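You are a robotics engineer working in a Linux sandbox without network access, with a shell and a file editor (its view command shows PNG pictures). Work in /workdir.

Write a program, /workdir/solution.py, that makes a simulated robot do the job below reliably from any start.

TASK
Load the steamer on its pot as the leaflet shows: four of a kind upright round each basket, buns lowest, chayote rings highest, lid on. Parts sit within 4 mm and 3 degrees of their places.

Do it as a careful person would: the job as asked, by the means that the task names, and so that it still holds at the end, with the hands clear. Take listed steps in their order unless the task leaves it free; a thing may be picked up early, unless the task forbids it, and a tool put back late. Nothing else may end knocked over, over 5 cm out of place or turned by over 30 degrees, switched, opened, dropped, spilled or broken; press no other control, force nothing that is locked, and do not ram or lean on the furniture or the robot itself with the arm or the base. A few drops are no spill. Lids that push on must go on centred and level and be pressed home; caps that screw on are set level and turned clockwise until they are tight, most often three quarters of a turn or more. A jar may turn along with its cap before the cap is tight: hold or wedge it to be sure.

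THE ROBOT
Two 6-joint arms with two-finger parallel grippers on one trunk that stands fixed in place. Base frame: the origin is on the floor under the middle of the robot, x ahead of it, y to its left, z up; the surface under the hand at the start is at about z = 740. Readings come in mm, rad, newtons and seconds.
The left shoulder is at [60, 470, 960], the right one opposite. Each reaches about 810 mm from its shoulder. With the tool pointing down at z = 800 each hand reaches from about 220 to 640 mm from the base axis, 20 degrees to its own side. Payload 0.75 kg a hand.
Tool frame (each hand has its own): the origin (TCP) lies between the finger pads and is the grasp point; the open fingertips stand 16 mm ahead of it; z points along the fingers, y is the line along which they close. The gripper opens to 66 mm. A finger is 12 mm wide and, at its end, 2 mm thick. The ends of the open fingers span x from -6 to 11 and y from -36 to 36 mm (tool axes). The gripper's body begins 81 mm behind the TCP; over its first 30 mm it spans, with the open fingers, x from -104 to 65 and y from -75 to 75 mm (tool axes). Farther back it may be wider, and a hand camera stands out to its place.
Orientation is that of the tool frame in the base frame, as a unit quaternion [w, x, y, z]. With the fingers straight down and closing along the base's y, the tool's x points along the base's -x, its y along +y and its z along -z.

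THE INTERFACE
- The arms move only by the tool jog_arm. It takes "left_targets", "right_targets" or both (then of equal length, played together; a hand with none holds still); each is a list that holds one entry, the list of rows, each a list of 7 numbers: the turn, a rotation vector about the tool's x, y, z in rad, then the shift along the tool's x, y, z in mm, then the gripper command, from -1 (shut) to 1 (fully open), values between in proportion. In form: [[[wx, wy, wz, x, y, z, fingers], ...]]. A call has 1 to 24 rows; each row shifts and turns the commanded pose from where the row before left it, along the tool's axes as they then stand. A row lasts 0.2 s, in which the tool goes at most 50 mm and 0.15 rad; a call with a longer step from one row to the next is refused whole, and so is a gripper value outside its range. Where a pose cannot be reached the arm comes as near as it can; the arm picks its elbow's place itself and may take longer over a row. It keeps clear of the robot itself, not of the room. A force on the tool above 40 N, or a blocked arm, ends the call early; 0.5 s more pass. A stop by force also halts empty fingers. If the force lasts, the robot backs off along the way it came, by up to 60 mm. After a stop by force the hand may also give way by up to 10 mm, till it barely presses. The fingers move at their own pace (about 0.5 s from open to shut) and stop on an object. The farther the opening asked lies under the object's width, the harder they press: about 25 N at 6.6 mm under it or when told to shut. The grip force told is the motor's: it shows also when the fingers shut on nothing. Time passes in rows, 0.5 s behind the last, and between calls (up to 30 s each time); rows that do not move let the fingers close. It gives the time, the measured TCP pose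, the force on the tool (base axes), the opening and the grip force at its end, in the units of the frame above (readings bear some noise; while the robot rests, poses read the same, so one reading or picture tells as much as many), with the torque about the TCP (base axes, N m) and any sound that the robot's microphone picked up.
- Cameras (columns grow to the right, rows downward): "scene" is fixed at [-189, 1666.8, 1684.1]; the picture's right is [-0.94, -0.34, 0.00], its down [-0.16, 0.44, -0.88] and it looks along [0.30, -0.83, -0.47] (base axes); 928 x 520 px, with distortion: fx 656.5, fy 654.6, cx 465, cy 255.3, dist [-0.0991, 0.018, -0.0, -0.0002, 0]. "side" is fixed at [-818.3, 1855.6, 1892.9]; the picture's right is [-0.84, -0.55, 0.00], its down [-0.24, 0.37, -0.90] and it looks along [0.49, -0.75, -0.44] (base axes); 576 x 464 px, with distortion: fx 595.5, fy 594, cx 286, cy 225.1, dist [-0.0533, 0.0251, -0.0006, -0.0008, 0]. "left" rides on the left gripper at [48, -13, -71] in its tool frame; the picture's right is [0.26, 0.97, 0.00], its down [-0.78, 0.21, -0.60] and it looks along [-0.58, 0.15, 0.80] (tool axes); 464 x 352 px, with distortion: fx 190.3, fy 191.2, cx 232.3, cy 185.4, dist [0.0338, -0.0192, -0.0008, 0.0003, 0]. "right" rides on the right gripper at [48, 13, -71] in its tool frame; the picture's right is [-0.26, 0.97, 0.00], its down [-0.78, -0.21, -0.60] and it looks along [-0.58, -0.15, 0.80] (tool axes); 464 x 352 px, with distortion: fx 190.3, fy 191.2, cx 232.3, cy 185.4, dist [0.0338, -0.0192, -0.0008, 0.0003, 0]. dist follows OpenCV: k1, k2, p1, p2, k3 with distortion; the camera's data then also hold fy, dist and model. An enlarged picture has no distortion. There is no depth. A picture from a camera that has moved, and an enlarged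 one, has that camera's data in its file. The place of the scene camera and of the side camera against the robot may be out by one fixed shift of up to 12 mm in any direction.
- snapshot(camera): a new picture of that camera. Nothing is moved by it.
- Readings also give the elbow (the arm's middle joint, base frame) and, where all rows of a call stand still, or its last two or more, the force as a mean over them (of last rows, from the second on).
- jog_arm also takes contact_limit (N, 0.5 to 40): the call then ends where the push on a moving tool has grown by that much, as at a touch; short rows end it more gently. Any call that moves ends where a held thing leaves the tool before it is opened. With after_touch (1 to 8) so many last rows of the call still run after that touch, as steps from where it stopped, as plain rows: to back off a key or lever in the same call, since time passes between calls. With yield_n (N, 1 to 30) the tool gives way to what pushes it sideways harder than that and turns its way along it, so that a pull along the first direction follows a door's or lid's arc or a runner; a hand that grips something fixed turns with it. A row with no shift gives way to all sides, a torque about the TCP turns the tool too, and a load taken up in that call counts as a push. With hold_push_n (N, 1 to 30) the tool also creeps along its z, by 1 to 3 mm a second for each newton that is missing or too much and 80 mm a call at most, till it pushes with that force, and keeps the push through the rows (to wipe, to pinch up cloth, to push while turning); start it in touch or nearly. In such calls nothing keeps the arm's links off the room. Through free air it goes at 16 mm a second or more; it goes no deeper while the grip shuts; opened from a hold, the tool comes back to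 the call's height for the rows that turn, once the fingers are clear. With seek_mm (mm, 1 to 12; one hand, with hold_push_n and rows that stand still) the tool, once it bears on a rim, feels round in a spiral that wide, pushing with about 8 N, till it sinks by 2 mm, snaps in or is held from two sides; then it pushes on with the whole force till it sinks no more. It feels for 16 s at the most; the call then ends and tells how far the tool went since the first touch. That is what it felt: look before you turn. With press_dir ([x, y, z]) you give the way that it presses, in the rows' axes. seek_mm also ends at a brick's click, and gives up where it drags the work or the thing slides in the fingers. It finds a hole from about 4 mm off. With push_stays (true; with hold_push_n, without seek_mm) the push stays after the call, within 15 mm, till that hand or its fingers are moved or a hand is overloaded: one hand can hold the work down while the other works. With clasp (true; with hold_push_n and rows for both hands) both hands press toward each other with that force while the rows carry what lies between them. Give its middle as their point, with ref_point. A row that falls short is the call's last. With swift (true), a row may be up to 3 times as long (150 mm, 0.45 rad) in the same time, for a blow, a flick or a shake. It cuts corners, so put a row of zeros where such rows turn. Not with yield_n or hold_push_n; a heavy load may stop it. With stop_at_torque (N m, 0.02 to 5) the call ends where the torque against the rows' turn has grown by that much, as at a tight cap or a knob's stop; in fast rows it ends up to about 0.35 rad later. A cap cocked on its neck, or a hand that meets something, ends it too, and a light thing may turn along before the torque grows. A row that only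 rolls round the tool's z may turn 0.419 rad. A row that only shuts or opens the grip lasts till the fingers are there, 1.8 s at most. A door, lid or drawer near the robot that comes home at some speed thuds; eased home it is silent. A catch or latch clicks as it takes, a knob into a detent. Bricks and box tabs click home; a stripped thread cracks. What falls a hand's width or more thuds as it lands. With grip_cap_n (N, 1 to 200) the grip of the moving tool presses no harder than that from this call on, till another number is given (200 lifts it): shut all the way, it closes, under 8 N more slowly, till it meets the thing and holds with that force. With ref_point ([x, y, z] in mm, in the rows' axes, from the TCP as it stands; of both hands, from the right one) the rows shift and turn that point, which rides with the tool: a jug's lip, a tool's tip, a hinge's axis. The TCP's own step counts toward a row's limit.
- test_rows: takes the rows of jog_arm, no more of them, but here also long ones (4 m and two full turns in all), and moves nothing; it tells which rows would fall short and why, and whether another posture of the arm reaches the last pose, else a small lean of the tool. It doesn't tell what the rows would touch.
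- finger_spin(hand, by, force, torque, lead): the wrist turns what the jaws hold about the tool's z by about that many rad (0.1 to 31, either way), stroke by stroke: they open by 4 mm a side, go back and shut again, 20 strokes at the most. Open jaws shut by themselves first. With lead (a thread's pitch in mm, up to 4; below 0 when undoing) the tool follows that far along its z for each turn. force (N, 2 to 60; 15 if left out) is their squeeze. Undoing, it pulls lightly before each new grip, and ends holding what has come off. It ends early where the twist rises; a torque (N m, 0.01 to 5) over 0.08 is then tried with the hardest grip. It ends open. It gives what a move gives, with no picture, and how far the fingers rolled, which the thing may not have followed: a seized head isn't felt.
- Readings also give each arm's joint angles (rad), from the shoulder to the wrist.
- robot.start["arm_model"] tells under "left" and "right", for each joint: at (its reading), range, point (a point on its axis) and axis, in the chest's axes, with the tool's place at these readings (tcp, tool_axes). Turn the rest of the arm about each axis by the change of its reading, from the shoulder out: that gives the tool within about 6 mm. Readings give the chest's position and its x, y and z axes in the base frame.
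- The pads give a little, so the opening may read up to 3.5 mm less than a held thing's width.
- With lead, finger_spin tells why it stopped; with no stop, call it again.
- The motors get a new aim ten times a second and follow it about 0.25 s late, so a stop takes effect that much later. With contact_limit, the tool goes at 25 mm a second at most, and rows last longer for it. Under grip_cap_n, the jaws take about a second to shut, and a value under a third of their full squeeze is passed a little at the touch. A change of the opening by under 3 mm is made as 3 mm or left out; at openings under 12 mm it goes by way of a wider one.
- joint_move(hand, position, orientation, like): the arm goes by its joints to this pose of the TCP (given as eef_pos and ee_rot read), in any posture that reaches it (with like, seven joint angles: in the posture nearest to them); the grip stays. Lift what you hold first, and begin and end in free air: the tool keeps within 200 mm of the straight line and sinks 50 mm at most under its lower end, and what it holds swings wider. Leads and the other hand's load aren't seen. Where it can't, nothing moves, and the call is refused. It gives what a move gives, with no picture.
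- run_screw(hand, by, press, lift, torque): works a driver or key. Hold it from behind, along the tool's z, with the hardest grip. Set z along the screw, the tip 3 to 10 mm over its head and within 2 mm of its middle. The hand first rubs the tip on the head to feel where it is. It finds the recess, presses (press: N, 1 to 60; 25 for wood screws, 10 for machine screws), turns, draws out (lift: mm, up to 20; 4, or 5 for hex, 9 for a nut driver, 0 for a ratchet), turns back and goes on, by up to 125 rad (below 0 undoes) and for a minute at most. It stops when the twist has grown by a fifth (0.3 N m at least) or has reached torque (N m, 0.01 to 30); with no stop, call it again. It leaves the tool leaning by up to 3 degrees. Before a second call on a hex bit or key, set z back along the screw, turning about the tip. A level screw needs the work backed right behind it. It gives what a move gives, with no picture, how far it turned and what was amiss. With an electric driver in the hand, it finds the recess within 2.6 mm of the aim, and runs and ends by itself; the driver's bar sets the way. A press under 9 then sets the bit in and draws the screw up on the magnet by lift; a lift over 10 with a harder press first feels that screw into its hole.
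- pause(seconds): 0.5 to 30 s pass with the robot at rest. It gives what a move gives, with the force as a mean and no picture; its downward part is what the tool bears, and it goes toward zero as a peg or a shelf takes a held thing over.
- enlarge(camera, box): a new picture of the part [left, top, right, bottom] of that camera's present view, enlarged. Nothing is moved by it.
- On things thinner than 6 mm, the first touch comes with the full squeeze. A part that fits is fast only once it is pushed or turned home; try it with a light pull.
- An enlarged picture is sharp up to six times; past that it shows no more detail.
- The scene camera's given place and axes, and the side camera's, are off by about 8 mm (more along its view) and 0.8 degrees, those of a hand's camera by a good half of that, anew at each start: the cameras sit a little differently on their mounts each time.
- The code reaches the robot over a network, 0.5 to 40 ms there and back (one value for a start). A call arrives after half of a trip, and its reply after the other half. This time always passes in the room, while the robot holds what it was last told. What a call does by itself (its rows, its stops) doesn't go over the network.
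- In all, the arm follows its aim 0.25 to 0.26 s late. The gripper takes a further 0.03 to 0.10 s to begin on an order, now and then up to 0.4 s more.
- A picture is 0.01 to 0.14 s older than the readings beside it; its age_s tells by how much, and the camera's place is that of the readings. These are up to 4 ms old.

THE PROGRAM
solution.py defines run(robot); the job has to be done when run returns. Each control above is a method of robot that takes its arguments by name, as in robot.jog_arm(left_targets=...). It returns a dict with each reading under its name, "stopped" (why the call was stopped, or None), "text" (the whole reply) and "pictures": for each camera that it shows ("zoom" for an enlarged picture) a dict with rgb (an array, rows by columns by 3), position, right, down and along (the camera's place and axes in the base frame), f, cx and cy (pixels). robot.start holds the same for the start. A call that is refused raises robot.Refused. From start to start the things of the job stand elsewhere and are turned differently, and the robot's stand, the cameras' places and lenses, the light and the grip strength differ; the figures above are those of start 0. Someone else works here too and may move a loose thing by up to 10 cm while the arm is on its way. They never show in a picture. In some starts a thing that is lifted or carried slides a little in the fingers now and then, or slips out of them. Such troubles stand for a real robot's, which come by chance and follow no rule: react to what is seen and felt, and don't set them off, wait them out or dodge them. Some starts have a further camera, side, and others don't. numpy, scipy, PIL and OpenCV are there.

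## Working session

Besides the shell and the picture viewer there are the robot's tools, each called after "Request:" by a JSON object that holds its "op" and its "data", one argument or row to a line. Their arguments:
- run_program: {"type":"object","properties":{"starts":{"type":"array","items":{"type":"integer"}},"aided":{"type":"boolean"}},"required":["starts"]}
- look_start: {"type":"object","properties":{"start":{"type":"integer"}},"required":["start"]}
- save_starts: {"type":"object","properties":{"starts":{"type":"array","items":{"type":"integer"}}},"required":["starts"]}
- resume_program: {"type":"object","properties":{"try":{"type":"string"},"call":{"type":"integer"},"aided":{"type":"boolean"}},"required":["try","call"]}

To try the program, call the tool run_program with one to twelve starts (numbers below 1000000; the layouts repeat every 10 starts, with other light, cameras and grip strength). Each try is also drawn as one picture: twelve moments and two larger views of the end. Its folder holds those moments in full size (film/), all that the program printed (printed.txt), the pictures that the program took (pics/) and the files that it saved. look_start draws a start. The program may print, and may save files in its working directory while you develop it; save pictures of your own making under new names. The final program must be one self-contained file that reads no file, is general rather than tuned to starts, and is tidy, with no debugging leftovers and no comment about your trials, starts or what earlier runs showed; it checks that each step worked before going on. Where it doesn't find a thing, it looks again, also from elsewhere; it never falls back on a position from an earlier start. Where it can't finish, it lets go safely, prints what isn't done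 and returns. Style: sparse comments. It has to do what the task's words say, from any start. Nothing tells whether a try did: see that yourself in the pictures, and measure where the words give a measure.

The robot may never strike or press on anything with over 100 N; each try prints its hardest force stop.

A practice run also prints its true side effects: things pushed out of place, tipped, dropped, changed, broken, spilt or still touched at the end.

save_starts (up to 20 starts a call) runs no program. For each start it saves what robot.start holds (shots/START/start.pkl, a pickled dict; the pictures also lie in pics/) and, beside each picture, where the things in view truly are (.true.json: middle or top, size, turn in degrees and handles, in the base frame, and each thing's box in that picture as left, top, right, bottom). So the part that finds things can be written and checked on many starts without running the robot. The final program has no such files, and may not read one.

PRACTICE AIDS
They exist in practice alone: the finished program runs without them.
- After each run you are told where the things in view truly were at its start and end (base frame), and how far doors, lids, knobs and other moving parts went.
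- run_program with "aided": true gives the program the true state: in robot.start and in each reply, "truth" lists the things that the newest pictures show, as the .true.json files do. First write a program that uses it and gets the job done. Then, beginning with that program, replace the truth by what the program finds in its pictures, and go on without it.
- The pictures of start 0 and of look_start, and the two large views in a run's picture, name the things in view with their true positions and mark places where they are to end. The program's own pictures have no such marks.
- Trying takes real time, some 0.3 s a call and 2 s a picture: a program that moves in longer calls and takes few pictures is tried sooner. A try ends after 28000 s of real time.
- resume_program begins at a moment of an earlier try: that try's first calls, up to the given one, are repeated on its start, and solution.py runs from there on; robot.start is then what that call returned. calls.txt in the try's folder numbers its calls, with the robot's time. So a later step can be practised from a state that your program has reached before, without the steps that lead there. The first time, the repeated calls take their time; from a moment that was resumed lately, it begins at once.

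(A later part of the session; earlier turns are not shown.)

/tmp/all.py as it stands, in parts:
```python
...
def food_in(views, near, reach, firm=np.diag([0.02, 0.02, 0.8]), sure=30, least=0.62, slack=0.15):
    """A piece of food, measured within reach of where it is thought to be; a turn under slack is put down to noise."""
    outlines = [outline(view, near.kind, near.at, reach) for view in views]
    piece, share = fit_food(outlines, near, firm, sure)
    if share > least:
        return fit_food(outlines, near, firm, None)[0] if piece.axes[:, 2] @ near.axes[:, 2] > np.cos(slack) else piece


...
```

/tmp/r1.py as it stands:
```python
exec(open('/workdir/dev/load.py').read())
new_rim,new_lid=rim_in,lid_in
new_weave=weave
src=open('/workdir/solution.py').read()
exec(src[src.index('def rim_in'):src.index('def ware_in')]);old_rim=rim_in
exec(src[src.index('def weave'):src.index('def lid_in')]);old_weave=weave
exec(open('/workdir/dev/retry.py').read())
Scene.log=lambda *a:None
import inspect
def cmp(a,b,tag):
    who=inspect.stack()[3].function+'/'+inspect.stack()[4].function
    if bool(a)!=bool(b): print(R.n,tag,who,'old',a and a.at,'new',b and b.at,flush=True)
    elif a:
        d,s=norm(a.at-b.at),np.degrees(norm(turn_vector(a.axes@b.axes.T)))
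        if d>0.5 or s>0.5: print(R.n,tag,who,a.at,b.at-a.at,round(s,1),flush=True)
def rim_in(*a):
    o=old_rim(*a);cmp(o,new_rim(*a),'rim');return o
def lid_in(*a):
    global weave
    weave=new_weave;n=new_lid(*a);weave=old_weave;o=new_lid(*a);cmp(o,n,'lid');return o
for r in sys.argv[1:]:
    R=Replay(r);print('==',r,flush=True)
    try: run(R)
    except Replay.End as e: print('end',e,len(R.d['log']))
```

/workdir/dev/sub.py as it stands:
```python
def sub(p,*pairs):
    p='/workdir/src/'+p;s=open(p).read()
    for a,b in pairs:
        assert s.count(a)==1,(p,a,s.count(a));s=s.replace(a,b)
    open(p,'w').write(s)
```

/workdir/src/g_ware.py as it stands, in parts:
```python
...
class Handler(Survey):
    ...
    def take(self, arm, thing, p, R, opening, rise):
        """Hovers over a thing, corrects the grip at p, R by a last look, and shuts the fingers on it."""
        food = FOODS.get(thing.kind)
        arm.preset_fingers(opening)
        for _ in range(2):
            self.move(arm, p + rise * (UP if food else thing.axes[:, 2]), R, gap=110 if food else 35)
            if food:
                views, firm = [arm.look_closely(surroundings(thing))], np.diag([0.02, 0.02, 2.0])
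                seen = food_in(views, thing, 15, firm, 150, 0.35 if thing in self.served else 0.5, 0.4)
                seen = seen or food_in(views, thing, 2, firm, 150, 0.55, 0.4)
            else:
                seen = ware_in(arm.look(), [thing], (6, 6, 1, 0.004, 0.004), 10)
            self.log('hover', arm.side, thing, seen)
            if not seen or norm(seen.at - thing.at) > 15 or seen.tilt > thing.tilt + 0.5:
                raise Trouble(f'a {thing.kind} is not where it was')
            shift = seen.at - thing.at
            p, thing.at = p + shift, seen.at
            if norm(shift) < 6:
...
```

```bash
cd /workdir && cat > /tmp/e4.py <<'EOF'
exec(open('dev/sub.py').read())
sub('g_ware.py',("food_in(views, thing, 2, firm, 150, 0.55, 0.4)","food_in(views, thing, 2, firm, 150, 0.38 if self.setbacks else 0.55, 0.4)"))
EOF
python3 /tmp/e4.py; cat src/f_scene.py; sleep 400; cat /tmp/r1a.txt /tmp/r1b.txt
```

```text
# ---------------------------------------------------------------- the table and what is on it

def posts_of(thing):
    if thing.kind == 'pot':
        return [Post(thing.at, 78)] + [Post(thing.at + side * 82 * thing.axes[:, 0] - 12 * UP, 31) for side in (-1, 1)]
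    if thing.kind == 'basket':
        return [Post(thing.at + 75 * thing.tilt * UP, 76)]
    if thing.kind == 'lid':
        return [Post(thing.at + 75 * thing.tilt * UP, 76), Post(thing.at + 22 * UP, 13)]
    return [Post(thing.at + 14 * UP, FOODS[thing.kind].width / 2 + 1 + 5 * np.sin(thing.tilt))]


def apart(a, b):
    return norm((a - b)[..., :2])


def stands_apart(piece, others):
    return all(apart(piece.at, other.at) > (28 if other.kind in FOODS else 85) for other in others)


def spread_out(joints, count):
    """Indices of postures that differ widely, in an order with short steps."""
    joints = joints * [2, 2, 1.5, 1.5, 1.5, 0.6]
    chosen = [norm(joints - joints.mean(0)).argmin()]
    while len(chosen) < count:
        chosen.append(norm(joints[:, None] - joints[chosen]).min(1).argmax())
    tour = [chosen.pop(0)]
    while chosen:
        tour.append(chosen.pop(norm(joints[chosen] - joints[tour[-1]]).argmin()))
    return tour


def surroundings(thing):
    return thing.at + 42 * np.vstack([np.eye(3), -np.eye(3)]) if thing.kind in FOODS else circle(thing.at, 97)


class Scene:
    """Keeps track of the things, and finds them with the hand cameras."""

    def __init__(self, robot):
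        self.robot = robot
        self.arms = self.left, self.right = Arm(robot, 'left'), Arm(robot, 'right')
        self.left.mate, self.right.mate = self.right, self.left
        self.stack, self.loose, self.served, self.phantoms = [], [], [], []
        self.leaflet = Post(at_height(WORK_AREA + BEHIND_POT, 1000), 150)
        self.unexplored = [Post(at_height(WORK_AREA, TABLE + 85), 900)]
        self.front, self.ground, self.room = 0.0, np.zeros((0, 3)), np.zeros(0)
        self.setbacks, self.chance = 0, np.random.default_rng(0)
        self.watched_from, self.vacated, self.shifts, self.skews = [], [], [], [0.0]
        self.unsure, self.handed_on, self.fallen = False, None, set()

    def posts(self, *but):
        things = [thing for thing in self.stack + self.loose if thing not in but]
        return [self.leaflet] + self.unexplored + [post for thing in things for post in posts_of(thing)]

    def kinds_left(self):
        """The kinds of food that are not yet covered by a basket."""
        return list(FOODS)[min(max(len(self.stack) - 2, 0), 2):]

    def vary(self, ratings):
        """Blurs the ratings after a setback, so that the next attempt goes another way."""
        return ratings + 0.4 * min(self.setbacks, 4) * self.chance.random(np.shape(ratings))

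    def nearer_arm(self, point):
        return min(self.arms, key=lambda arm: apart(arm.shoulder, point))

    def park(self, arm):
        p = arm.shoulder + [300, -20 * np.sign(arm.shoulder[1]), 70]
        if norm(arm.pose()[0] - p) > 30:
            arm.travel(p, tool_axes(0.0), self.posts())

    def move(self, arm, p, R, speed=1.0, gap=110):
        """Takes an arm to a pose, after getting the other one out of the way."""
        way = np.linspace(arm.q, arm.model.joints(p, R), 9)[3 if gap > 50 else -1:]
        if not arm.mate.held and arm.gap_to_mate(*arm.model.pose(way)).min() < gap:
            self.park(arm.mate)
        arm.travel(p, R, self.posts(), speed)

    def aim_at(self, arm, target, distance, elevation=1.4, away_from=(), clear_of=None):
        """Brings the camera to about that distance and elevation, on another side than the places away_from."""
        distances = distance * np.array([1, 1.15, 1.35, 1.6, 2])
        p, R, eye = arm.viewpoints(target, distances, degrees(-40, 60, 5), self.posts())
        if not len(p):
            raise Trouble(f'the {arm.side} camera cannot be brought to look at {target.round()}')
        ways = unit(eye - target)
        sight = target + (eye - target)[:, None] * np.linspace(0.25, 1, 8)[:, None]
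        cost = (0.25 * arm.effort(p, R) + 3 * np.log(norm(eye - target) / distance)
                + 3 * np.abs(np.arcsin(ways[:, 2]) - elevation) + 25 * (0.53 - ways[:, 2]).clip(0)
                + 3 * (clearance(sight, self.posts()) < 12))
        backdrop = target[0] - ways[:, 0] / ways[:, 2].clip(0.2) * 35
        cost = self.vary(cost) + 3 * ramp(self.front - backdrop, -25, 15)
        for place in away_from:
            cost += 4 * np.clip(ways @ unit(place - target) - 0.6, 0, 1)
        if clear_of is not None:
            cost += 10 * ramp(-gap_between(arm.body(p, R), clear_of), -75, -45)
            cost += 10 * hidden_share(circle(target, 72, 12), eye, clear_of)
        arm.preset_fingers(66)
        self.move(arm, p[cost.argmin()], R[cost.argmin()])

    def tour(self, arm, target, distances, count):
        """Views of a target in widely differing postures."""
        p, R, _ = arm.viewpoints(target, distances, degrees(-30, 30, 10), self.posts())
        for i in spread_out(arm.model.joints(p, R), count) if len(p) else []:
            self.move(arm, p[i], R[i])
            yield arm.look()

    def note(self, thing):
        """Enters a loose thing, or moves the one known near there."""
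        known = [other for other in self.loose
                 if other.kind == thing.kind and apart(other.at, thing.at) < (28 if thing.kind in FOODS else 110)]
        if known:
            known[0].at, known[0].axes = thing.at, thing.axes
        else:
            self.loose.append(thing)
        return known[0] if known else thing

    def in_the_open(self, view, point):
        """Whether the view shows the table round a point, steeply and past the stack."""
        sight = point + (view.at - point) * np.linspace(0.05, 1, 20)[:, None]
        return (view.steepness(point) > 0.62 and norm(view.at - point) < 480
                and clearance(sight, [self.leaflet, Post(self.stack[-1].at, 78)], 0) > 12)

    def notice_food(self, view, centre, half, but=None):
        """Enters the food that a view shows round a place, and strikes out what it should show but does not."""
        centre = at_height(centre, MAT + 12)
        due = [piece for piece in self.pieces() if piece is not but and apart(piece.at, centre) < half
               and self.in_the_open(view, piece.at) and view.sees(circle(piece.at, 30, 8)).all()]
        seen = [but] if but else []
        for guess in itertools.chain(spot_food(view, self.kinds_left(), centre, half, self.front), due):
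            doubts = sum(apart(guess.at, place) < 25 for place in self.phantoms)
            if doubts < 2 and self.in_the_open(view, guess.at) and stands_apart(guess, seen):
                piece = food_in([view], guess, 14, least=0.45 if guess in due else 0.58)
                if piece and stands_apart(piece, seen + self.ware()):
                    seen.append(self.note(Thing(piece.kind, piece.at, np.eye(3))))
        self.loose[:] = [thing for thing in self.loose if thing in seen or thing not in due]

    def notice_ware(self, view, centre, half):
        """Enters baskets and lid; a kind that has fallen may also lean on something or lie on the stack."""
        top = self.stack[-1]
        for kind in PITCH:
            found = [thing for thing in level_in(view, kind, at_height(centre, MAT + HEIGHT[kind]), half)
                     if apart(thing.at, top.at) > 130]
            if kind in self.fallen:
                others = [top.at] + [other.at for other in self.ware() if other.tilt < 0.1 and other.kind != kind]
                leaning = leaning_in(view, kind, centre, half, others)
                self.log('leaning', leaning)
                if leaning and leaning.tilt > 0.1:
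                    found.append(leaning)
                if norm(view.at - top.at) < 380:
                    found += level_in(view, kind, top.at + (PITCH[kind] + 6) * UP, 100)
            for thing in found:
                self.note(thing)

    def ware(self):
        return [thing for thing in self.stack + self.loose if thing.kind not in FOODS]

    def pieces(self):
        return [thing for thing in self.loose if thing.kind in FOODS]

    def lookouts(self, kind):
        """Places to look at, in the order in which things of this kind are likely there."""
        x, y, _ = self.leaflet.top - BEHIND_POT
        near = [(-110, 190), (110, 200), (110, 430), (-110, 430)]
        side = -1 if kind in FOODS else 1
        further = [(-190, side * dy) for dy in (0, 230, 460)] + [(170, 0), (0, side * 600)]
        places = [(dx, side * dy) for dx, dy in near] + further + [(dx, -side * dy) for dx, dy in near]
        return [np.array([x + dx, y + dy, MAT]) for dx, dy in places]

    def look_round(self, place, elevation=1.35):
        arm = self.nearer_arm(place)
        self.aim_at(arm, place, 280, elevation)
        view = arm.look()
        self.notice_ware(view, place, 280)
        self.notice_food(view, place, 280)

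    def search(self, kind):
        """The loose thing of this kind nearest to the robot's middle; looks over the table if none is known."""
        for elevation, place in itertools.product((1.35, 1.0), self.lookouts(kind)):
            known = [thing for thing in self.loose if thing.kind == kind]
            leaning = [thing for thing in known if kind not in FOODS and thing.tilt > 0.1]
            if known:
                return min(leaning or known, key=lambda thing: apart(thing.at, self.stack[0].at - [200, 0, 0]))
            self.look_round(place, elevation)
        self.phantoms, self.unsure, self.setbacks = [], True, self.setbacks + 3
        raise Trouble(f'no {kind} was found')

    def follow_stack(self, seen):
        """Moves the stack along with its top, which was seen here."""
        origin, spin = self.stack[-1].at, wrap(seen.yaw - self.stack[-1].yaw, np.pi)
        R = about(2, spin * (abs(spin) > 0.025 or seen.kind == 'pot'))
        for thing in self.stack + self.served:
            thing.at, thing.axes = seen.at + R @ (thing.at - origin), R @ thing.axes

    def track_stack(self, view, least=22):
        """Corrects the stack's place by a view of its rim; tells whether it is still about there."""
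        top = self.stack[-1]
        seen = ware_in(view, [Thing(top.kind, top.at, about(2, top.yaw))], (6, 6, 2, 0.003, 0.003), least)
        if not seen or norm(seen.at - top.at) > 7:
            return False
        self.follow_stack(Thing(top.kind, seen.at, top.axes))
        return True

    def find_stack(self):
        """Measures the stack anew, wherever it has been moved to."""
        top = self.stack[-1]
        arm = self.left if top.kind == 'pot' else self.nearer_arm(top.at + [0, 40, 0])
        eyes, seen = [], None
        unexplored, self.unexplored = self.unexplored, self.unexplored + [Post(top.at, 185)]
        try:
            for shift in (0, 0, 90, -90):
                self.aim_at(arm, top.at + [0, shift, 0], 240, 1.4, eyes)
                view = arm.look()
                eyes.append(view.at)
                rims = find_rims(view, POT_BAND if top.kind == 'pot' else BASKET_BAND, top.at, 190, 0)
                if rims:
                    seen = Thing(top.kind, min(rims, key=lambda rim: apart(rim.centre, top.at)).centre, top.axes)
                    self.follow_stack(seen)
                    break
        finally:
            self.unexplored = unexplored
        if not seen:
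            raise Trouble('the steamer was not found')
        self.aim_at(arm, top.at, 210, 1.5)
        view = arm.look_closely(circle(top.at, 125))
        seen = ware_in(view, [seen]) or seen
        if top.kind == 'pot':
            further = self.tour(arm, seen.at, (185, 230, 290), 8)
            steep = [view] + [other for other in further if other.steepness(seen.at) > 0.65]
            seen.axes = about(2, handle_yaw(steep, seen.at))
        self.follow_stack(seen)


# ---------------------------------------------------------------- first look round

class Survey(Scene):
    """Calibrates both arms on the pot and the baskets, and maps the table."""

    def calibrate_on_pot(self, arm, views, guess):
        """Looks at the pot in many postures; gives its marks, of which the last shows where it stands."""
        marks, covariance = [], np.eye(len(ArmModel.SPREAD))

        def take_in(view):
            unsure = min(2 * uncertainty(arm.model, covariance, view.q), 0.08)
            view.place(2 + 30 * unsure)
            for sighting in find_rims(view, POT_BAND, guess, 300, unsure):
                if view.steepness(sighting.centre) > 0.5:
                    enter_sighting(marks, 'pot', sighting, (100, 100, 0.01), 12 + 900 * unsure)
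            return adjust(arm.model, marks) if any(mark.sightings for mark in marks) else covariance

        covariance = take_in(views[0])
        for shift in (0, 130, -130):
            if not marks:
                self.aim_at(arm, guess + [0, shift, 0], 280)
                views.append(arm.look())
                covariance = take_in(views[-1])
        if not marks:
            raise Trouble('the pot was not found')
        if not self.stack:
            self.leaflet = Post(at_height(marks[-1].at + BEHIND_POT, 1000), 150)
        for view in self.tour(arm, marks[-1].at, (185, 230, 290), 8):
            views.append(view)
            covariance = take_in(view)
        for mark in marks:
            mark.sightings = []
        for view in views:
            covariance = take_in(view)
        marks = [mark for mark in marks if len(mark.sightings) > 1]
        if not marks:
            raise Trouble('the pot was not seen well enough')
        return sorted(marks, key=lambda mark: views.index(mark.sightings[-1].view))

    def calibrate_on_baskets(self, arm, views, marks, further):
        """Takes in the baskets that the views so far and the further ones show, and then the fingertips."""
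        middle = at_height(self.leaflet.top - BEHIND_POT + [0, 330, 0], MAT + HEIGHT['basket'])
        adjust(arm.model, marks)
        for view in itertools.chain(views[:], further):
            if view not in views:
                views.append(view)
            view.place()
            for basket, sighting in baskets_in(view, middle, 330):
                if basket.tilt < 0.045:
                    enter_sighting(marks, 'basket', sighting, (100, 100, 4), 20)
            adjust(arm.model, marks)
        views[0].place()
        adjust(arm.model, marks, finger_edges(views))
        for view in views:
            view.place()

    def views_of(self, arm, places, distance, elevation):
        for place in places:
            self.aim_at(arm, place, distance, elevation)
            yield arm.look()

    def map_table(self, views):
        """Notes the food, and the points of bare table and of the food's mat with the flat room round each."""
        centre, votes, counts = at_height(self.stack[0].at, TABLE), 0, 0
        for view in views:
            for thing in self.ware():
                view.hide(thing.hull())
            points, pixels, seen = view.plan_view(centre, 300, 4.0)
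            votes, counts = votes + seen * sample(view.wood().astype(np.float32), pixels), counts + seen
        bare = (votes > 0.5 * counts) | (apart(points, centre) < 82)
        bare = cv2.morphologyEx(np.uint8(bare), cv2.MORPH_CLOSE, np.uint8(disc(0, 16, 4) > 0))
        room = 4 * cv2.distanceTransform(np.pad(bare, 1), cv2.DIST_L2, 5)[1:-1, 1:-1]
        self.front = points[room > 12][:, 0].min() - 14
        for view in views[-4:]:
            self.notice_food(view, centre - [0, 320, 0], 340)
        mat, pieces = 0 * bare, [(thing.at - points[0, 0])[1::-1] / 4 for thing in self.pieces()]
        if pieces:
            cv2.fillConvexPoly(mat, cv2.convexHull(np.int32(pieces)), 1)
        room += 4 * cv2.distanceTransform(1 - bare, cv2.DIST_L2, 5) * mat
        points[bare == 0, 2] = MAT
        self.ground, self.room = points[room > 0], room[room > 0]

    def survey(self):
        self.stack, self.loose = [], []
        self.park(self.right)
        lefts = [self.left.view_of(self.robot.start['pictures']['left'])]
        marks = self.calibrate_on_pot(self.left, lefts, WORK_AREA)
        pot = marks[-1]
        middle = at_height(pot.at + [0, 330, 0], MAT + HEIGHT['basket'])
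        self.calibrate_on_baskets(self.left, lefts, marks, self.tour(self.left, middle, (250, 300, 350), 6))
        steep = [sighting.view for sighting in pot.sightings if sighting.view.steepness(pot.at) > 0.7]
        self.stack = [Thing('pot', pot.at, about(2, handle_yaw(steep, pot.at)))]
        for view in lefts[-6:]:
            self.notice_ware(view, middle, 330)
        self.park(self.left)

        rights = [self.right.view_of(self.robot.start['pictures']['right'])]
        shared = [Mark('basket', mark.at, (0.5, 0.5, 0.5))
                  for mark in marks if mark.kind == 'basket' and len(mark.sightings) > 2]
        marks = self.calibrate_on_pot(self.right, rights, pot.at)
        unmoved = [mark for mark in marks if norm(mark.at - pot.at) < 30]
        for mark in unmoved:
            mark.at, mark.loose = pot.at, (0.3, 0.3, 0.01)
        nearest = sorted((mark.at for mark in shared), key=lambda at: apart(at, self.right.shoulder))[:1]
        further = itertools.chain(self.views_of(self.right, nearest, 260, 0.9),
                                  self.views_of(self.right, self.lookouts('bun')[:4], 300, 1.35))
        self.calibrate_on_baskets(self.right, rights, marks + shared, further)
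        self.map_table(lefts + rights)
        self.unexplored = [Post(at_height(WORK_AREA, MAT), 900)]
        self.log('cal', self.left.model.errors, self.right.model.errors)
        self.log('world', self.stack, self.loose, (self.ground, self.room))
        if marks[-1] not in unmoved:
            self.find_stack()
== 033_start186
36 lid level_in/notice_ware [561.34 421.48 779.66] [ 0.16  0.51 -0.41] 0.3
790 lid ware_in/take [560.32 423.63 777.74] [-0.29 -0.2  -0.02] 0.6
845 lid ware_in/take [560.84 426.68 777.29] [-0.15 -0.25 -0.07] 0.5
The steamer is loaded.
== 033_start196
37 lid level_in/notice_ware [565.5  424.24 779.17] [ 0.18  0.52 -0.4 ] 0.3
37 lid level_in/notice_ware [565.44 423.91 779.87] [ 0.18  0.18 -0.66] 0.1
766 lid ware_in/take [564.06 425.67 778.53] [-0.4  -0.4  -0.18] 0.9
804 lid ware_in/take [510.01 -41.68 975.35] [-0.3  -0.23 -0.15] 0.6
826 lid ware_in/take [565.54 423.41 778.59] [-0.26 -0.5  -0.13] 0.8
The steamer is loaded.
== 033_start199
36 lid level_in/notice_ware [622.45 456.96 775.43] [ 0.37 -0.16 -0.33] 0.1
817 lid ware_in/take [621.97 456.86 775.75] [ 0.32  0.06 -0.13] 0.7
894 lid ware_in/take old None new [347.96 487.06 774.96]
900 lid ware_in/take old None new [347.96 487.42 774.8 ]
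907 lid ware_in/take old None new [348.03 487.06 774.77]
916 lid ware_in/take old None new [348.02 487.27 774.61]
925 lid ware_in/take old None new [348.24 487.31 775.01]
935 lid ware_in/take old None new [348.1  487.13 774.7 ]
943 lid ware_in/take old None new [348.   487.3  774.86]
The steamer is loaded.
== 033_start191
915 lid ware_in/watch [ 469.91   42.68 1019.42] [-0.08  0.44 -0.26] 0.2
932 lid ware_in/watch [482.98  33.89 974.49] [-0.27 -0.26  0.38] 0.1
The steamer is loaded.
== 033_start197
The steamer is loaded.
== 033_start198
38 lid level_in/notice_ware [580.59 391.25 779.5 ] [ 0.66  0.64 -0.77] 0.3
```

```bash
cd /workdir && sleep 120; tail -4 /tmp/r1b.txt; pkill -f r1.py; python3 dev/final.py && cp solution.py dev/final_v2.py && cat src/a_geo.py src/d_calib.py; grep -n "log(\|print(" solution.py | grep -v np.log
```

```text
== 033_start198
38 lid level_in/notice_ware [580.59 391.25 779.5 ] [ 0.66  0.64 -0.77] 0.3
985 lid ware_in/watch [476.88  29.07 974.42] [ 0.03  0.44 -0.29] 0.5
The steamer is loaded.
used once: ['run'] ['INTER_LINEAR', 'CV_32FC1', 'INTER_CUBIC', 'BORDER_REPLICATE'] []
undefined: set()
2528 lines; longest 120
"""Load a dim sum steamer: three baskets on the pot, four pieces of food in each, lid on top.

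Lengths are in mm and angles in rad. All things are found with the hand cameras,
which first calibrate the arms on the pot and the baskets.
"""
import contextlib
import itertools
from dataclasses import dataclass, field

import cv2
import numpy as np
from scipy.ndimage import gaussian_filter1d
from scipy.optimize import least_squares, minimize
from scipy.signal import fftconvolve
from scipy.spatial.transform import Rotation

TABLE, MAT = 740.0, 750.0
POT_RIM = 810.0
POT_BAND, BASKET_BAND = (77.0, 69.0), (74.7, 69.7)
HEIGHT = {'pot': POT_RIM - TABLE, 'basket': 56.0, 'lid': 30.0}
PITCH = {'basket': 48.0, 'lid': 22.0}
BASKET_DEPTH, KNOB_HEIGHT = 44.0, 18.0
SLAT_PITCH, SLAT_CONTRAST, WEAVE_PITCH = 15.0, 0.04, 9.87
SLOT_RADIUS = 37.0
DIP = np.radians(2.5)

WORK_AREA = np.array([480.0, 60.0, POT_RIM])  # where the search begins: between the hands, in reach of both
BEHIND_POT = np.array([330.0, 0.0, 0.0])  # room that is kept free for the leaflet

SHOULDER = {'left': np.array([60.0, 470.0, 960.0]), 'right': np.array([60.0, -470.0, 960.0])}
UPPER_ARM, FOREARM, HAND = np.array([59.55, 0.0, 300.0]), 300.0, 199.75
ELBOW_STRAIGHT = np.arctan2(UPPER_ARM[0], UPPER_ARM[2])
JOINT_LOW = np.array([-1.9, -1.2, ELBOW_STRAIGHT + 0.28, -1.6, 0.25, -2.85])
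JOINT_HIGH = np.array([1.9, 1.13, 2.7, 1.6, 2.08, 2.85])
FINGERTIP, PAD = np.array([3.5, 0.0, 16.0]), np.array([3.5, 0.0, 11.0])
FINGER_OUTLINE = np.array([[11.8, 7.7, 0.5], [8.4, 0.7, 16.8], [-1.5, 0.3, 15.7], [-6.4, 1.5, 0.5]])
LINE_OF_SIGHT = np.array([-0.26, 0.0, 0.966])
UP = np.array([0.0, 0.0, 1.0])


class Trouble(Exception):
    """A step could not be done."""


class Halt(Trouble):
    """The robot ended a move early."""


# ---------------------------------------------------------------- geometry

def norm(v):
    return np.linalg.norm(v, axis=-1)


def unit(v):
    return v / norm(v)[..., None]


def ramp(value, low, high):
    return np.clip((value - low) / (high - low), 0, 1)


def best_first(rated):
    """The things of (rating, thing) pairs, in order of falling rating."""
    return [thing for _, thing in sorted(rated, key=lambda pair: -pair[0])]


def wrap(angle, period=2 * np.pi):
    return (angle + period / 2) % period - period / 2


def heading(angle):
    return np.stack([np.cos(angle), np.sin(angle), np.zeros_like(angle)], -1)


def bearing(v):
    return np.arctan2(v[..., 1], v[..., 0])


def at_height(p, z):
    return np.array([p[0], p[1], z])


def apply(R, v):
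    return (R @ np.asarray(v)[..., None])[..., 0]


def turn(vector):
    return Rotation.from_rotvec(vector).as_matrix()


def turn_vector(R):
    return Rotation.from_matrix(R).as_rotvec()


def about(k, angle):
    c, s = np.cos(angle), np.sin(angle)
    R = np.zeros(np.shape(angle) + (3, 3))
    i, j = (k + 1) % 3, (k + 2) % 3
    R[..., k, k], R[..., i, i], R[..., j, j], R[..., j, i], R[..., i, j] = 1, c, c, s, -s
    return R


def tool_axes(yaw, lean=0.0):
    """Fingers down, then leant so that they point toward the heading yaw."""
    return about(2, yaw) @ about(1, np.pi - lean)


def tilt_of(axis):
    return np.arccos(np.clip(axis[2], -1, 1))


def grid(*axes):
    return [a.ravel() for a in np.meshgrid(*axes, indexing='ij')]


def degrees(start, stop, step):
    return np.radians(np.arange(start, stop + step / 2, step))


def chain(q):
    """TCP, tool axes, elbow and wrist, measured from the shoulder."""
    upper = about(2, q[..., 0]) @ about(1, q[..., 1])
    fore = upper @ about(1, q[..., 2])
    R = fore @ about(2, q[..., 3]) @ about(1, q[..., 4]) @ about(2, q[..., 5])
    elbow = upper @ UPPER_ARM
    wrist = elbow + FOREARM * fore[..., 2]
    return wrist + HAND * R[..., 2], R, elbow, wrist


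def solve_chain(p, R):
    """Joint angles for a TCP measured from the shoulder; out of reach, the elbow comes out straight."""
    w = p - HAND * R[..., 2]
    upper = norm(UPPER_ARM)
    bend = np.arccos(np.clip((norm(w) ** 2 - upper ** 2 - FOREARM ** 2) / (2 * upper * FOREARM), -1, 1))
    pan, elbow = bearing(w), bend + ELBOW_STRAIGHT
    lift = (np.arctan2(norm(w[..., :2]), w[..., 2]) - ELBOW_STRAIGHT
            - np.arctan2(FOREARM * np.sin(bend), upper + FOREARM * np.cos(bend)))
    M = np.swapaxes(about(2, pan) @ about(1, lift + elbow), -1, -2) @ R
    return np.stack([pan, lift, elbow, np.arctan2(M[..., 1, 2], M[..., 0, 2]),
                     np.arccos(np.clip(M[..., 2, 2], -1, 1)), np.arctan2(M[..., 2, 1], -M[..., 2, 0])], -1)


def gravity_torques(q):
    _, R, elbow, wrist = chain(q)
    pitch = heading(q[..., 0] + np.pi / 2)
    fore = (wrist - elbow) / FOREARM
    hand = wrist + R @ np.array([-8.0, 0.0, 90.0])
    levers = [(0.8 * elbow / 2 + 0.7 * (elbow + wrist) / 2 + 0.8 * hand, pitch),
              (0.7 * (wrist - elbow) / 2 + 0.8 * (hand - elbow), pitch),
              (0.8 * (hand - wrist), fore),
              (0.8 * (hand - wrist), unit(np.cross(fore, R[..., 2]) + 1e-9))]
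    torques = np.zeros(q.shape)
    for j, (lever, axis) in enumerate(levers, 1):
        torques[..., j] = (np.cross(lever, -UP) * axis).sum(-1) * 0.00981
    return torques


def joint_margin(q):
    return np.minimum(q - JOINT_LOW, JOINT_HIGH - q).min(-1)


def finger_faces(width, s):
    """A finger's inner and outer y and its front and back x, at s behind its tip."""
    return np.full_like(s, width / 2), width / 2 + 2 + np.minimum(0.47 * s, 29), 9.3 + 0.316 * s, -0.3 - 0.42 * s


def gripper_points(width):
    """Points on the fingers and on the gripper's body, in tool axes."""
    s = np.arange(0.0, 67.0, 3.0)
    inner, outer, front, back = finger_faces(width, s)
    fingers = [np.c_[x, side * y, 16 - s] for side in (-1, 1)
               for x, y in ((front, inner), (front, outer), (back, inner), (back, outer), ((front + back) / 2, outer))]
    boxes = [((-22, 22), np.linspace(-76, 76, 7), (-62, -81, -105)),
             ((40, 66), (-24, 0, 24), (-60, -85)),
             ((-110, -85, -60), (-34, 0, 34), (-81, -110, -140)),
             ((-35, 35), (-35, 35), (-120, -160, -200, -230))]
    return np.concatenate(fingers), np.concatenate([np.stack(grid(*box), -1) for box in boxes]).astype(float)


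def read_pose(reply, side):
    w, x, y, z = reply[side + '_ee_rot']
    return np.array(reply[side + '_eef_pos'], float), Rotation.from_quat([x, y, z, w]).as_matrix()


def picture_axes(picture):
    return Rotation.from_matrix(np.stack([picture['right'], picture['down'], picture['along']], 1)).as_matrix()


class ArmModel:
    """Where the hand and its camera truly are, given the joint readings."""

    # base shift, base tilt, joint offsets, give of joints 1 to 4 per N m, camera shift, camera turn
    SPREAD = np.r_[8, 8, 20, 0.006, 0.006, [0.015] * 3, [0.05] * 3, 0.0015, 0.0015, 0.004, 0.004, [4] * 3, [0.006] * 3]

    def __init__(self, side, start):
        p, R = read_pose(start, side)
        picture = start['pictures'][side]
        self.shoulder = SHOULDER[side]
        self.mount_at, self.mount_axes = R.T @ (picture['position'] - p), R.T @ picture_axes(picture)
        self.lens = np.array([picture['f'], picture['cx'], picture['cy']])
        self.white = np.ones(3, np.float32)
        self.set(np.zeros(len(self.SPREAD)))

    def set(self, errors):
        self.errors = errors
        e = errors * self.SPREAD
        self.base, self.base_axes = self.shoulder + e[:3], turn([e[3], e[4], 0])
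        self.offsets, self.give = e[5:11], np.r_[0, e[11:15], 0]
        self.camera_at, self.camera_axes = self.mount_at + e[15:18], turn(e[18:21]) @ self.mount_axes

    def swing(self, pivot, angle):
        """Turns the whole arm about a vertical line."""
        change = np.zeros(len(self.SPREAD))
        change[:3], change[5] = (about(2, angle) - np.eye(3)) @ (self.base - pivot), angle
        self.set(self.errors + change / self.SPREAD)

    def pose(self, q, torques=None):
        p, R = chain(q + self.offsets + self.give * (gravity_torques(q) if torques is None else torques))[:2]
        return self.base + p @ self.base_axes.T, self.base_axes @ R

    def camera(self, q, torques=None):
        p, R = self.pose(q, torques)
        return p + R @ self.camera_at, R @ self.camera_axes

    def joints(self, p, R):
        q = solve_chain((p - self.base) @ self.base_axes, self.base_axes.T @ R)
        straight = q[..., 2] <= ELBOW_STRAIGHT
        q = q - self.offsets - self.give * gravity_torques(q - self.offsets)
        q[..., 2] = np.where(straight, 0.0, q[..., 2])
        return q

    def joints_of_picture(self, picture):
        R = picture_axes(picture) @ self.mount_axes.T
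        return solve_chain(np.asarray(picture['position']) - R @ self.mount_at - self.shoulder, R)


# ---------------------------------------------------------------- calibration

@dataclass(eq=False)
class Mark:
    """A thing that stands still and is seen in several views."""
    kind: str
    at: np.ndarray
    loose: tuple
    sightings: list = field(default_factory=list)


def enter_sighting(marks, kind, sighting, loose, gate):
    known = [mark for mark in marks if mark.kind == kind and norm(mark.at - sighting.centre) < gate]
    if not known:
        marks.append(Mark(kind, sighting.centre, loose))
    min(known or marks[-1:], key=lambda mark: norm(mark.at - sighting.centre)).sightings.append(sighting)


def finger_edges(views):
    """Finds the fingertips' outline, which alone stays sharp in the mean of several views."""
    view = views[0]
    corners = (FINGER_OUTLINE + [0, view.width / 2, 0]) * np.array([[[1, -1, 1]], [[1, 1, 1]]])
    sides = np.repeat(np.diff(corners, axis=1), 4, 1)
    points = np.repeat(corners[:, :3], 4, 1) + np.tile([0.2, 0.4, 0.6, 0.8], 3)[:, None] * sides
    ways = unit(sides) * np.array([-1, 1])[:, None, None]
    pixels, further = (view.project(view.tcp + p @ view.tool.T) for p in (points, points + ways))
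    slopes = np.dstack(np.gradient(blur(np.mean([v.rgb.mean(2) for v in views], 0), 0.7))[::-1])
    shifts, steps = np.stack(grid(*[np.arange(-12, 12.1, 0.5)] * 2), -1), np.arange(-3, 3.01, 0.1)
    found = []
    for edge, normals in zip(pixels, unit(further - pixels)[..., ::-1] * [-1, 1]):
        rises = (sample(slopes, edge + shifts[:, None]) * normals).sum(-1)
        edge = edge + shifts[np.sqrt(rises.clip(0)).sum(1).argmax()]
        rises = (sample(slopes, edge[:, None] + steps[:, None] * normals[:, None]) * normals[:, None]).sum(-1)
        rises = (rises - rises.max(1, keepdims=True) / 2).clip(0) + 1e-9
        found.append(edge + ((rises * steps).sum(1) / rises.sum(1))[:, None] * normals)
    return points, ways, unit(view.local_rays(np.array(found)))


def adjust(model, marks, fingers=None):
    """Fits the arm's errors and the marks' places to all sightings; gives the errors' covariance."""
    marks = [mark for mark in marks if mark.sightings]
    pairs = [(i, sighting) for i, mark in enumerate(marks) for sighting in mark.sightings]
    q = np.array([sighting.view.q for _, sighting in pairs])
    torques = gravity_torques(q)
    thinned = [slice(None, None, max(len(sighting.rays) // 30, 1)) for _, sighting in pairs]
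    rays = np.concatenate([s.rays[part] for (_, s), part in zip(pairs, thinned)])
    weights = np.concatenate([s.weights[part] for (_, s), part in zip(pairs, thinned)])
    which = np.concatenate([np.full(len(s.rays[part]), k) for k, ((_, s), part) in enumerate(zip(pairs, thinned))])
    owner = np.array([i for i, _ in pairs])[which]
    radius = np.array([s.radius for _, s in pairs])[which]
    count = len(model.SPREAD)
    places, loose = np.array([mark.at for mark in marks]), np.array([mark.loose for mark in marks], float)

    def misses(x):
        model.set(x[:count])
        at, axes = model.camera(q, torques)
        ways, offsets = apply(axes[which], rays), (places + x[count:].reshape(-1, 3) * loose)[owner] - at[which]
        parts = [(norm(ways * (offsets[:, 2] / ways[:, 2])[:, None] - offsets) - radius) * weights / 0.5]
        if fingers:
            planes = unit(np.cross(fingers[0] - model.camera_at, fingers[1]))
            parts.append((fingers[2] @ model.camera_axes.T * planes).sum(-1).ravel() * 500)
        return np.concatenate(parts)

    x = np.r_[model.errors, np.zeros(places.size)]
    for scale in (30.0, 8.0, 3.0, 1.5, 1.5):
        miss = misses(x)
        slopes = np.stack([(misses(x + step) - miss) / 1e-3 for step in 1e-3 * np.eye(len(x))], 1)
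        trust = 1 / (1 + (miss / scale) ** 2)
        normal = slopes.T @ (slopes * trust[:, None]) + np.eye(len(x))
        x = x - np.linalg.solve(normal, slopes.T @ (trust * miss) + x)
    model.set(x[:count])
    for mark, place, move in zip(marks, places, x[count:].reshape(-1, 3) * loose):
        mark.at = place + move
    return np.linalg.inv(normal)[:count, :count]


def uncertainty(model, covariance, q):
    """Standard error of the camera's aim in a posture."""
    errors, R, slopes = model.errors, model.pose(q)[1], []
    for step in 1e-3 * np.eye(len(errors)):
        model.set(errors + step)
        slopes.append(turn_vector(model.pose(q)[1] @ R.T)[:2] / 1e-3)
    model.set(errors)
    return np.sqrt(np.trace(np.transpose(slopes) @ covariance @ slopes))
2413:        print(f'A {thing.kind} has slipped out of the {arm.side} hand.')
2525:        print('The steamer is loaded.')
2527:        print(f'Stopped because {trouble}. Not done: ' + '; '.join(step[0] for step in steps) + '.')
```

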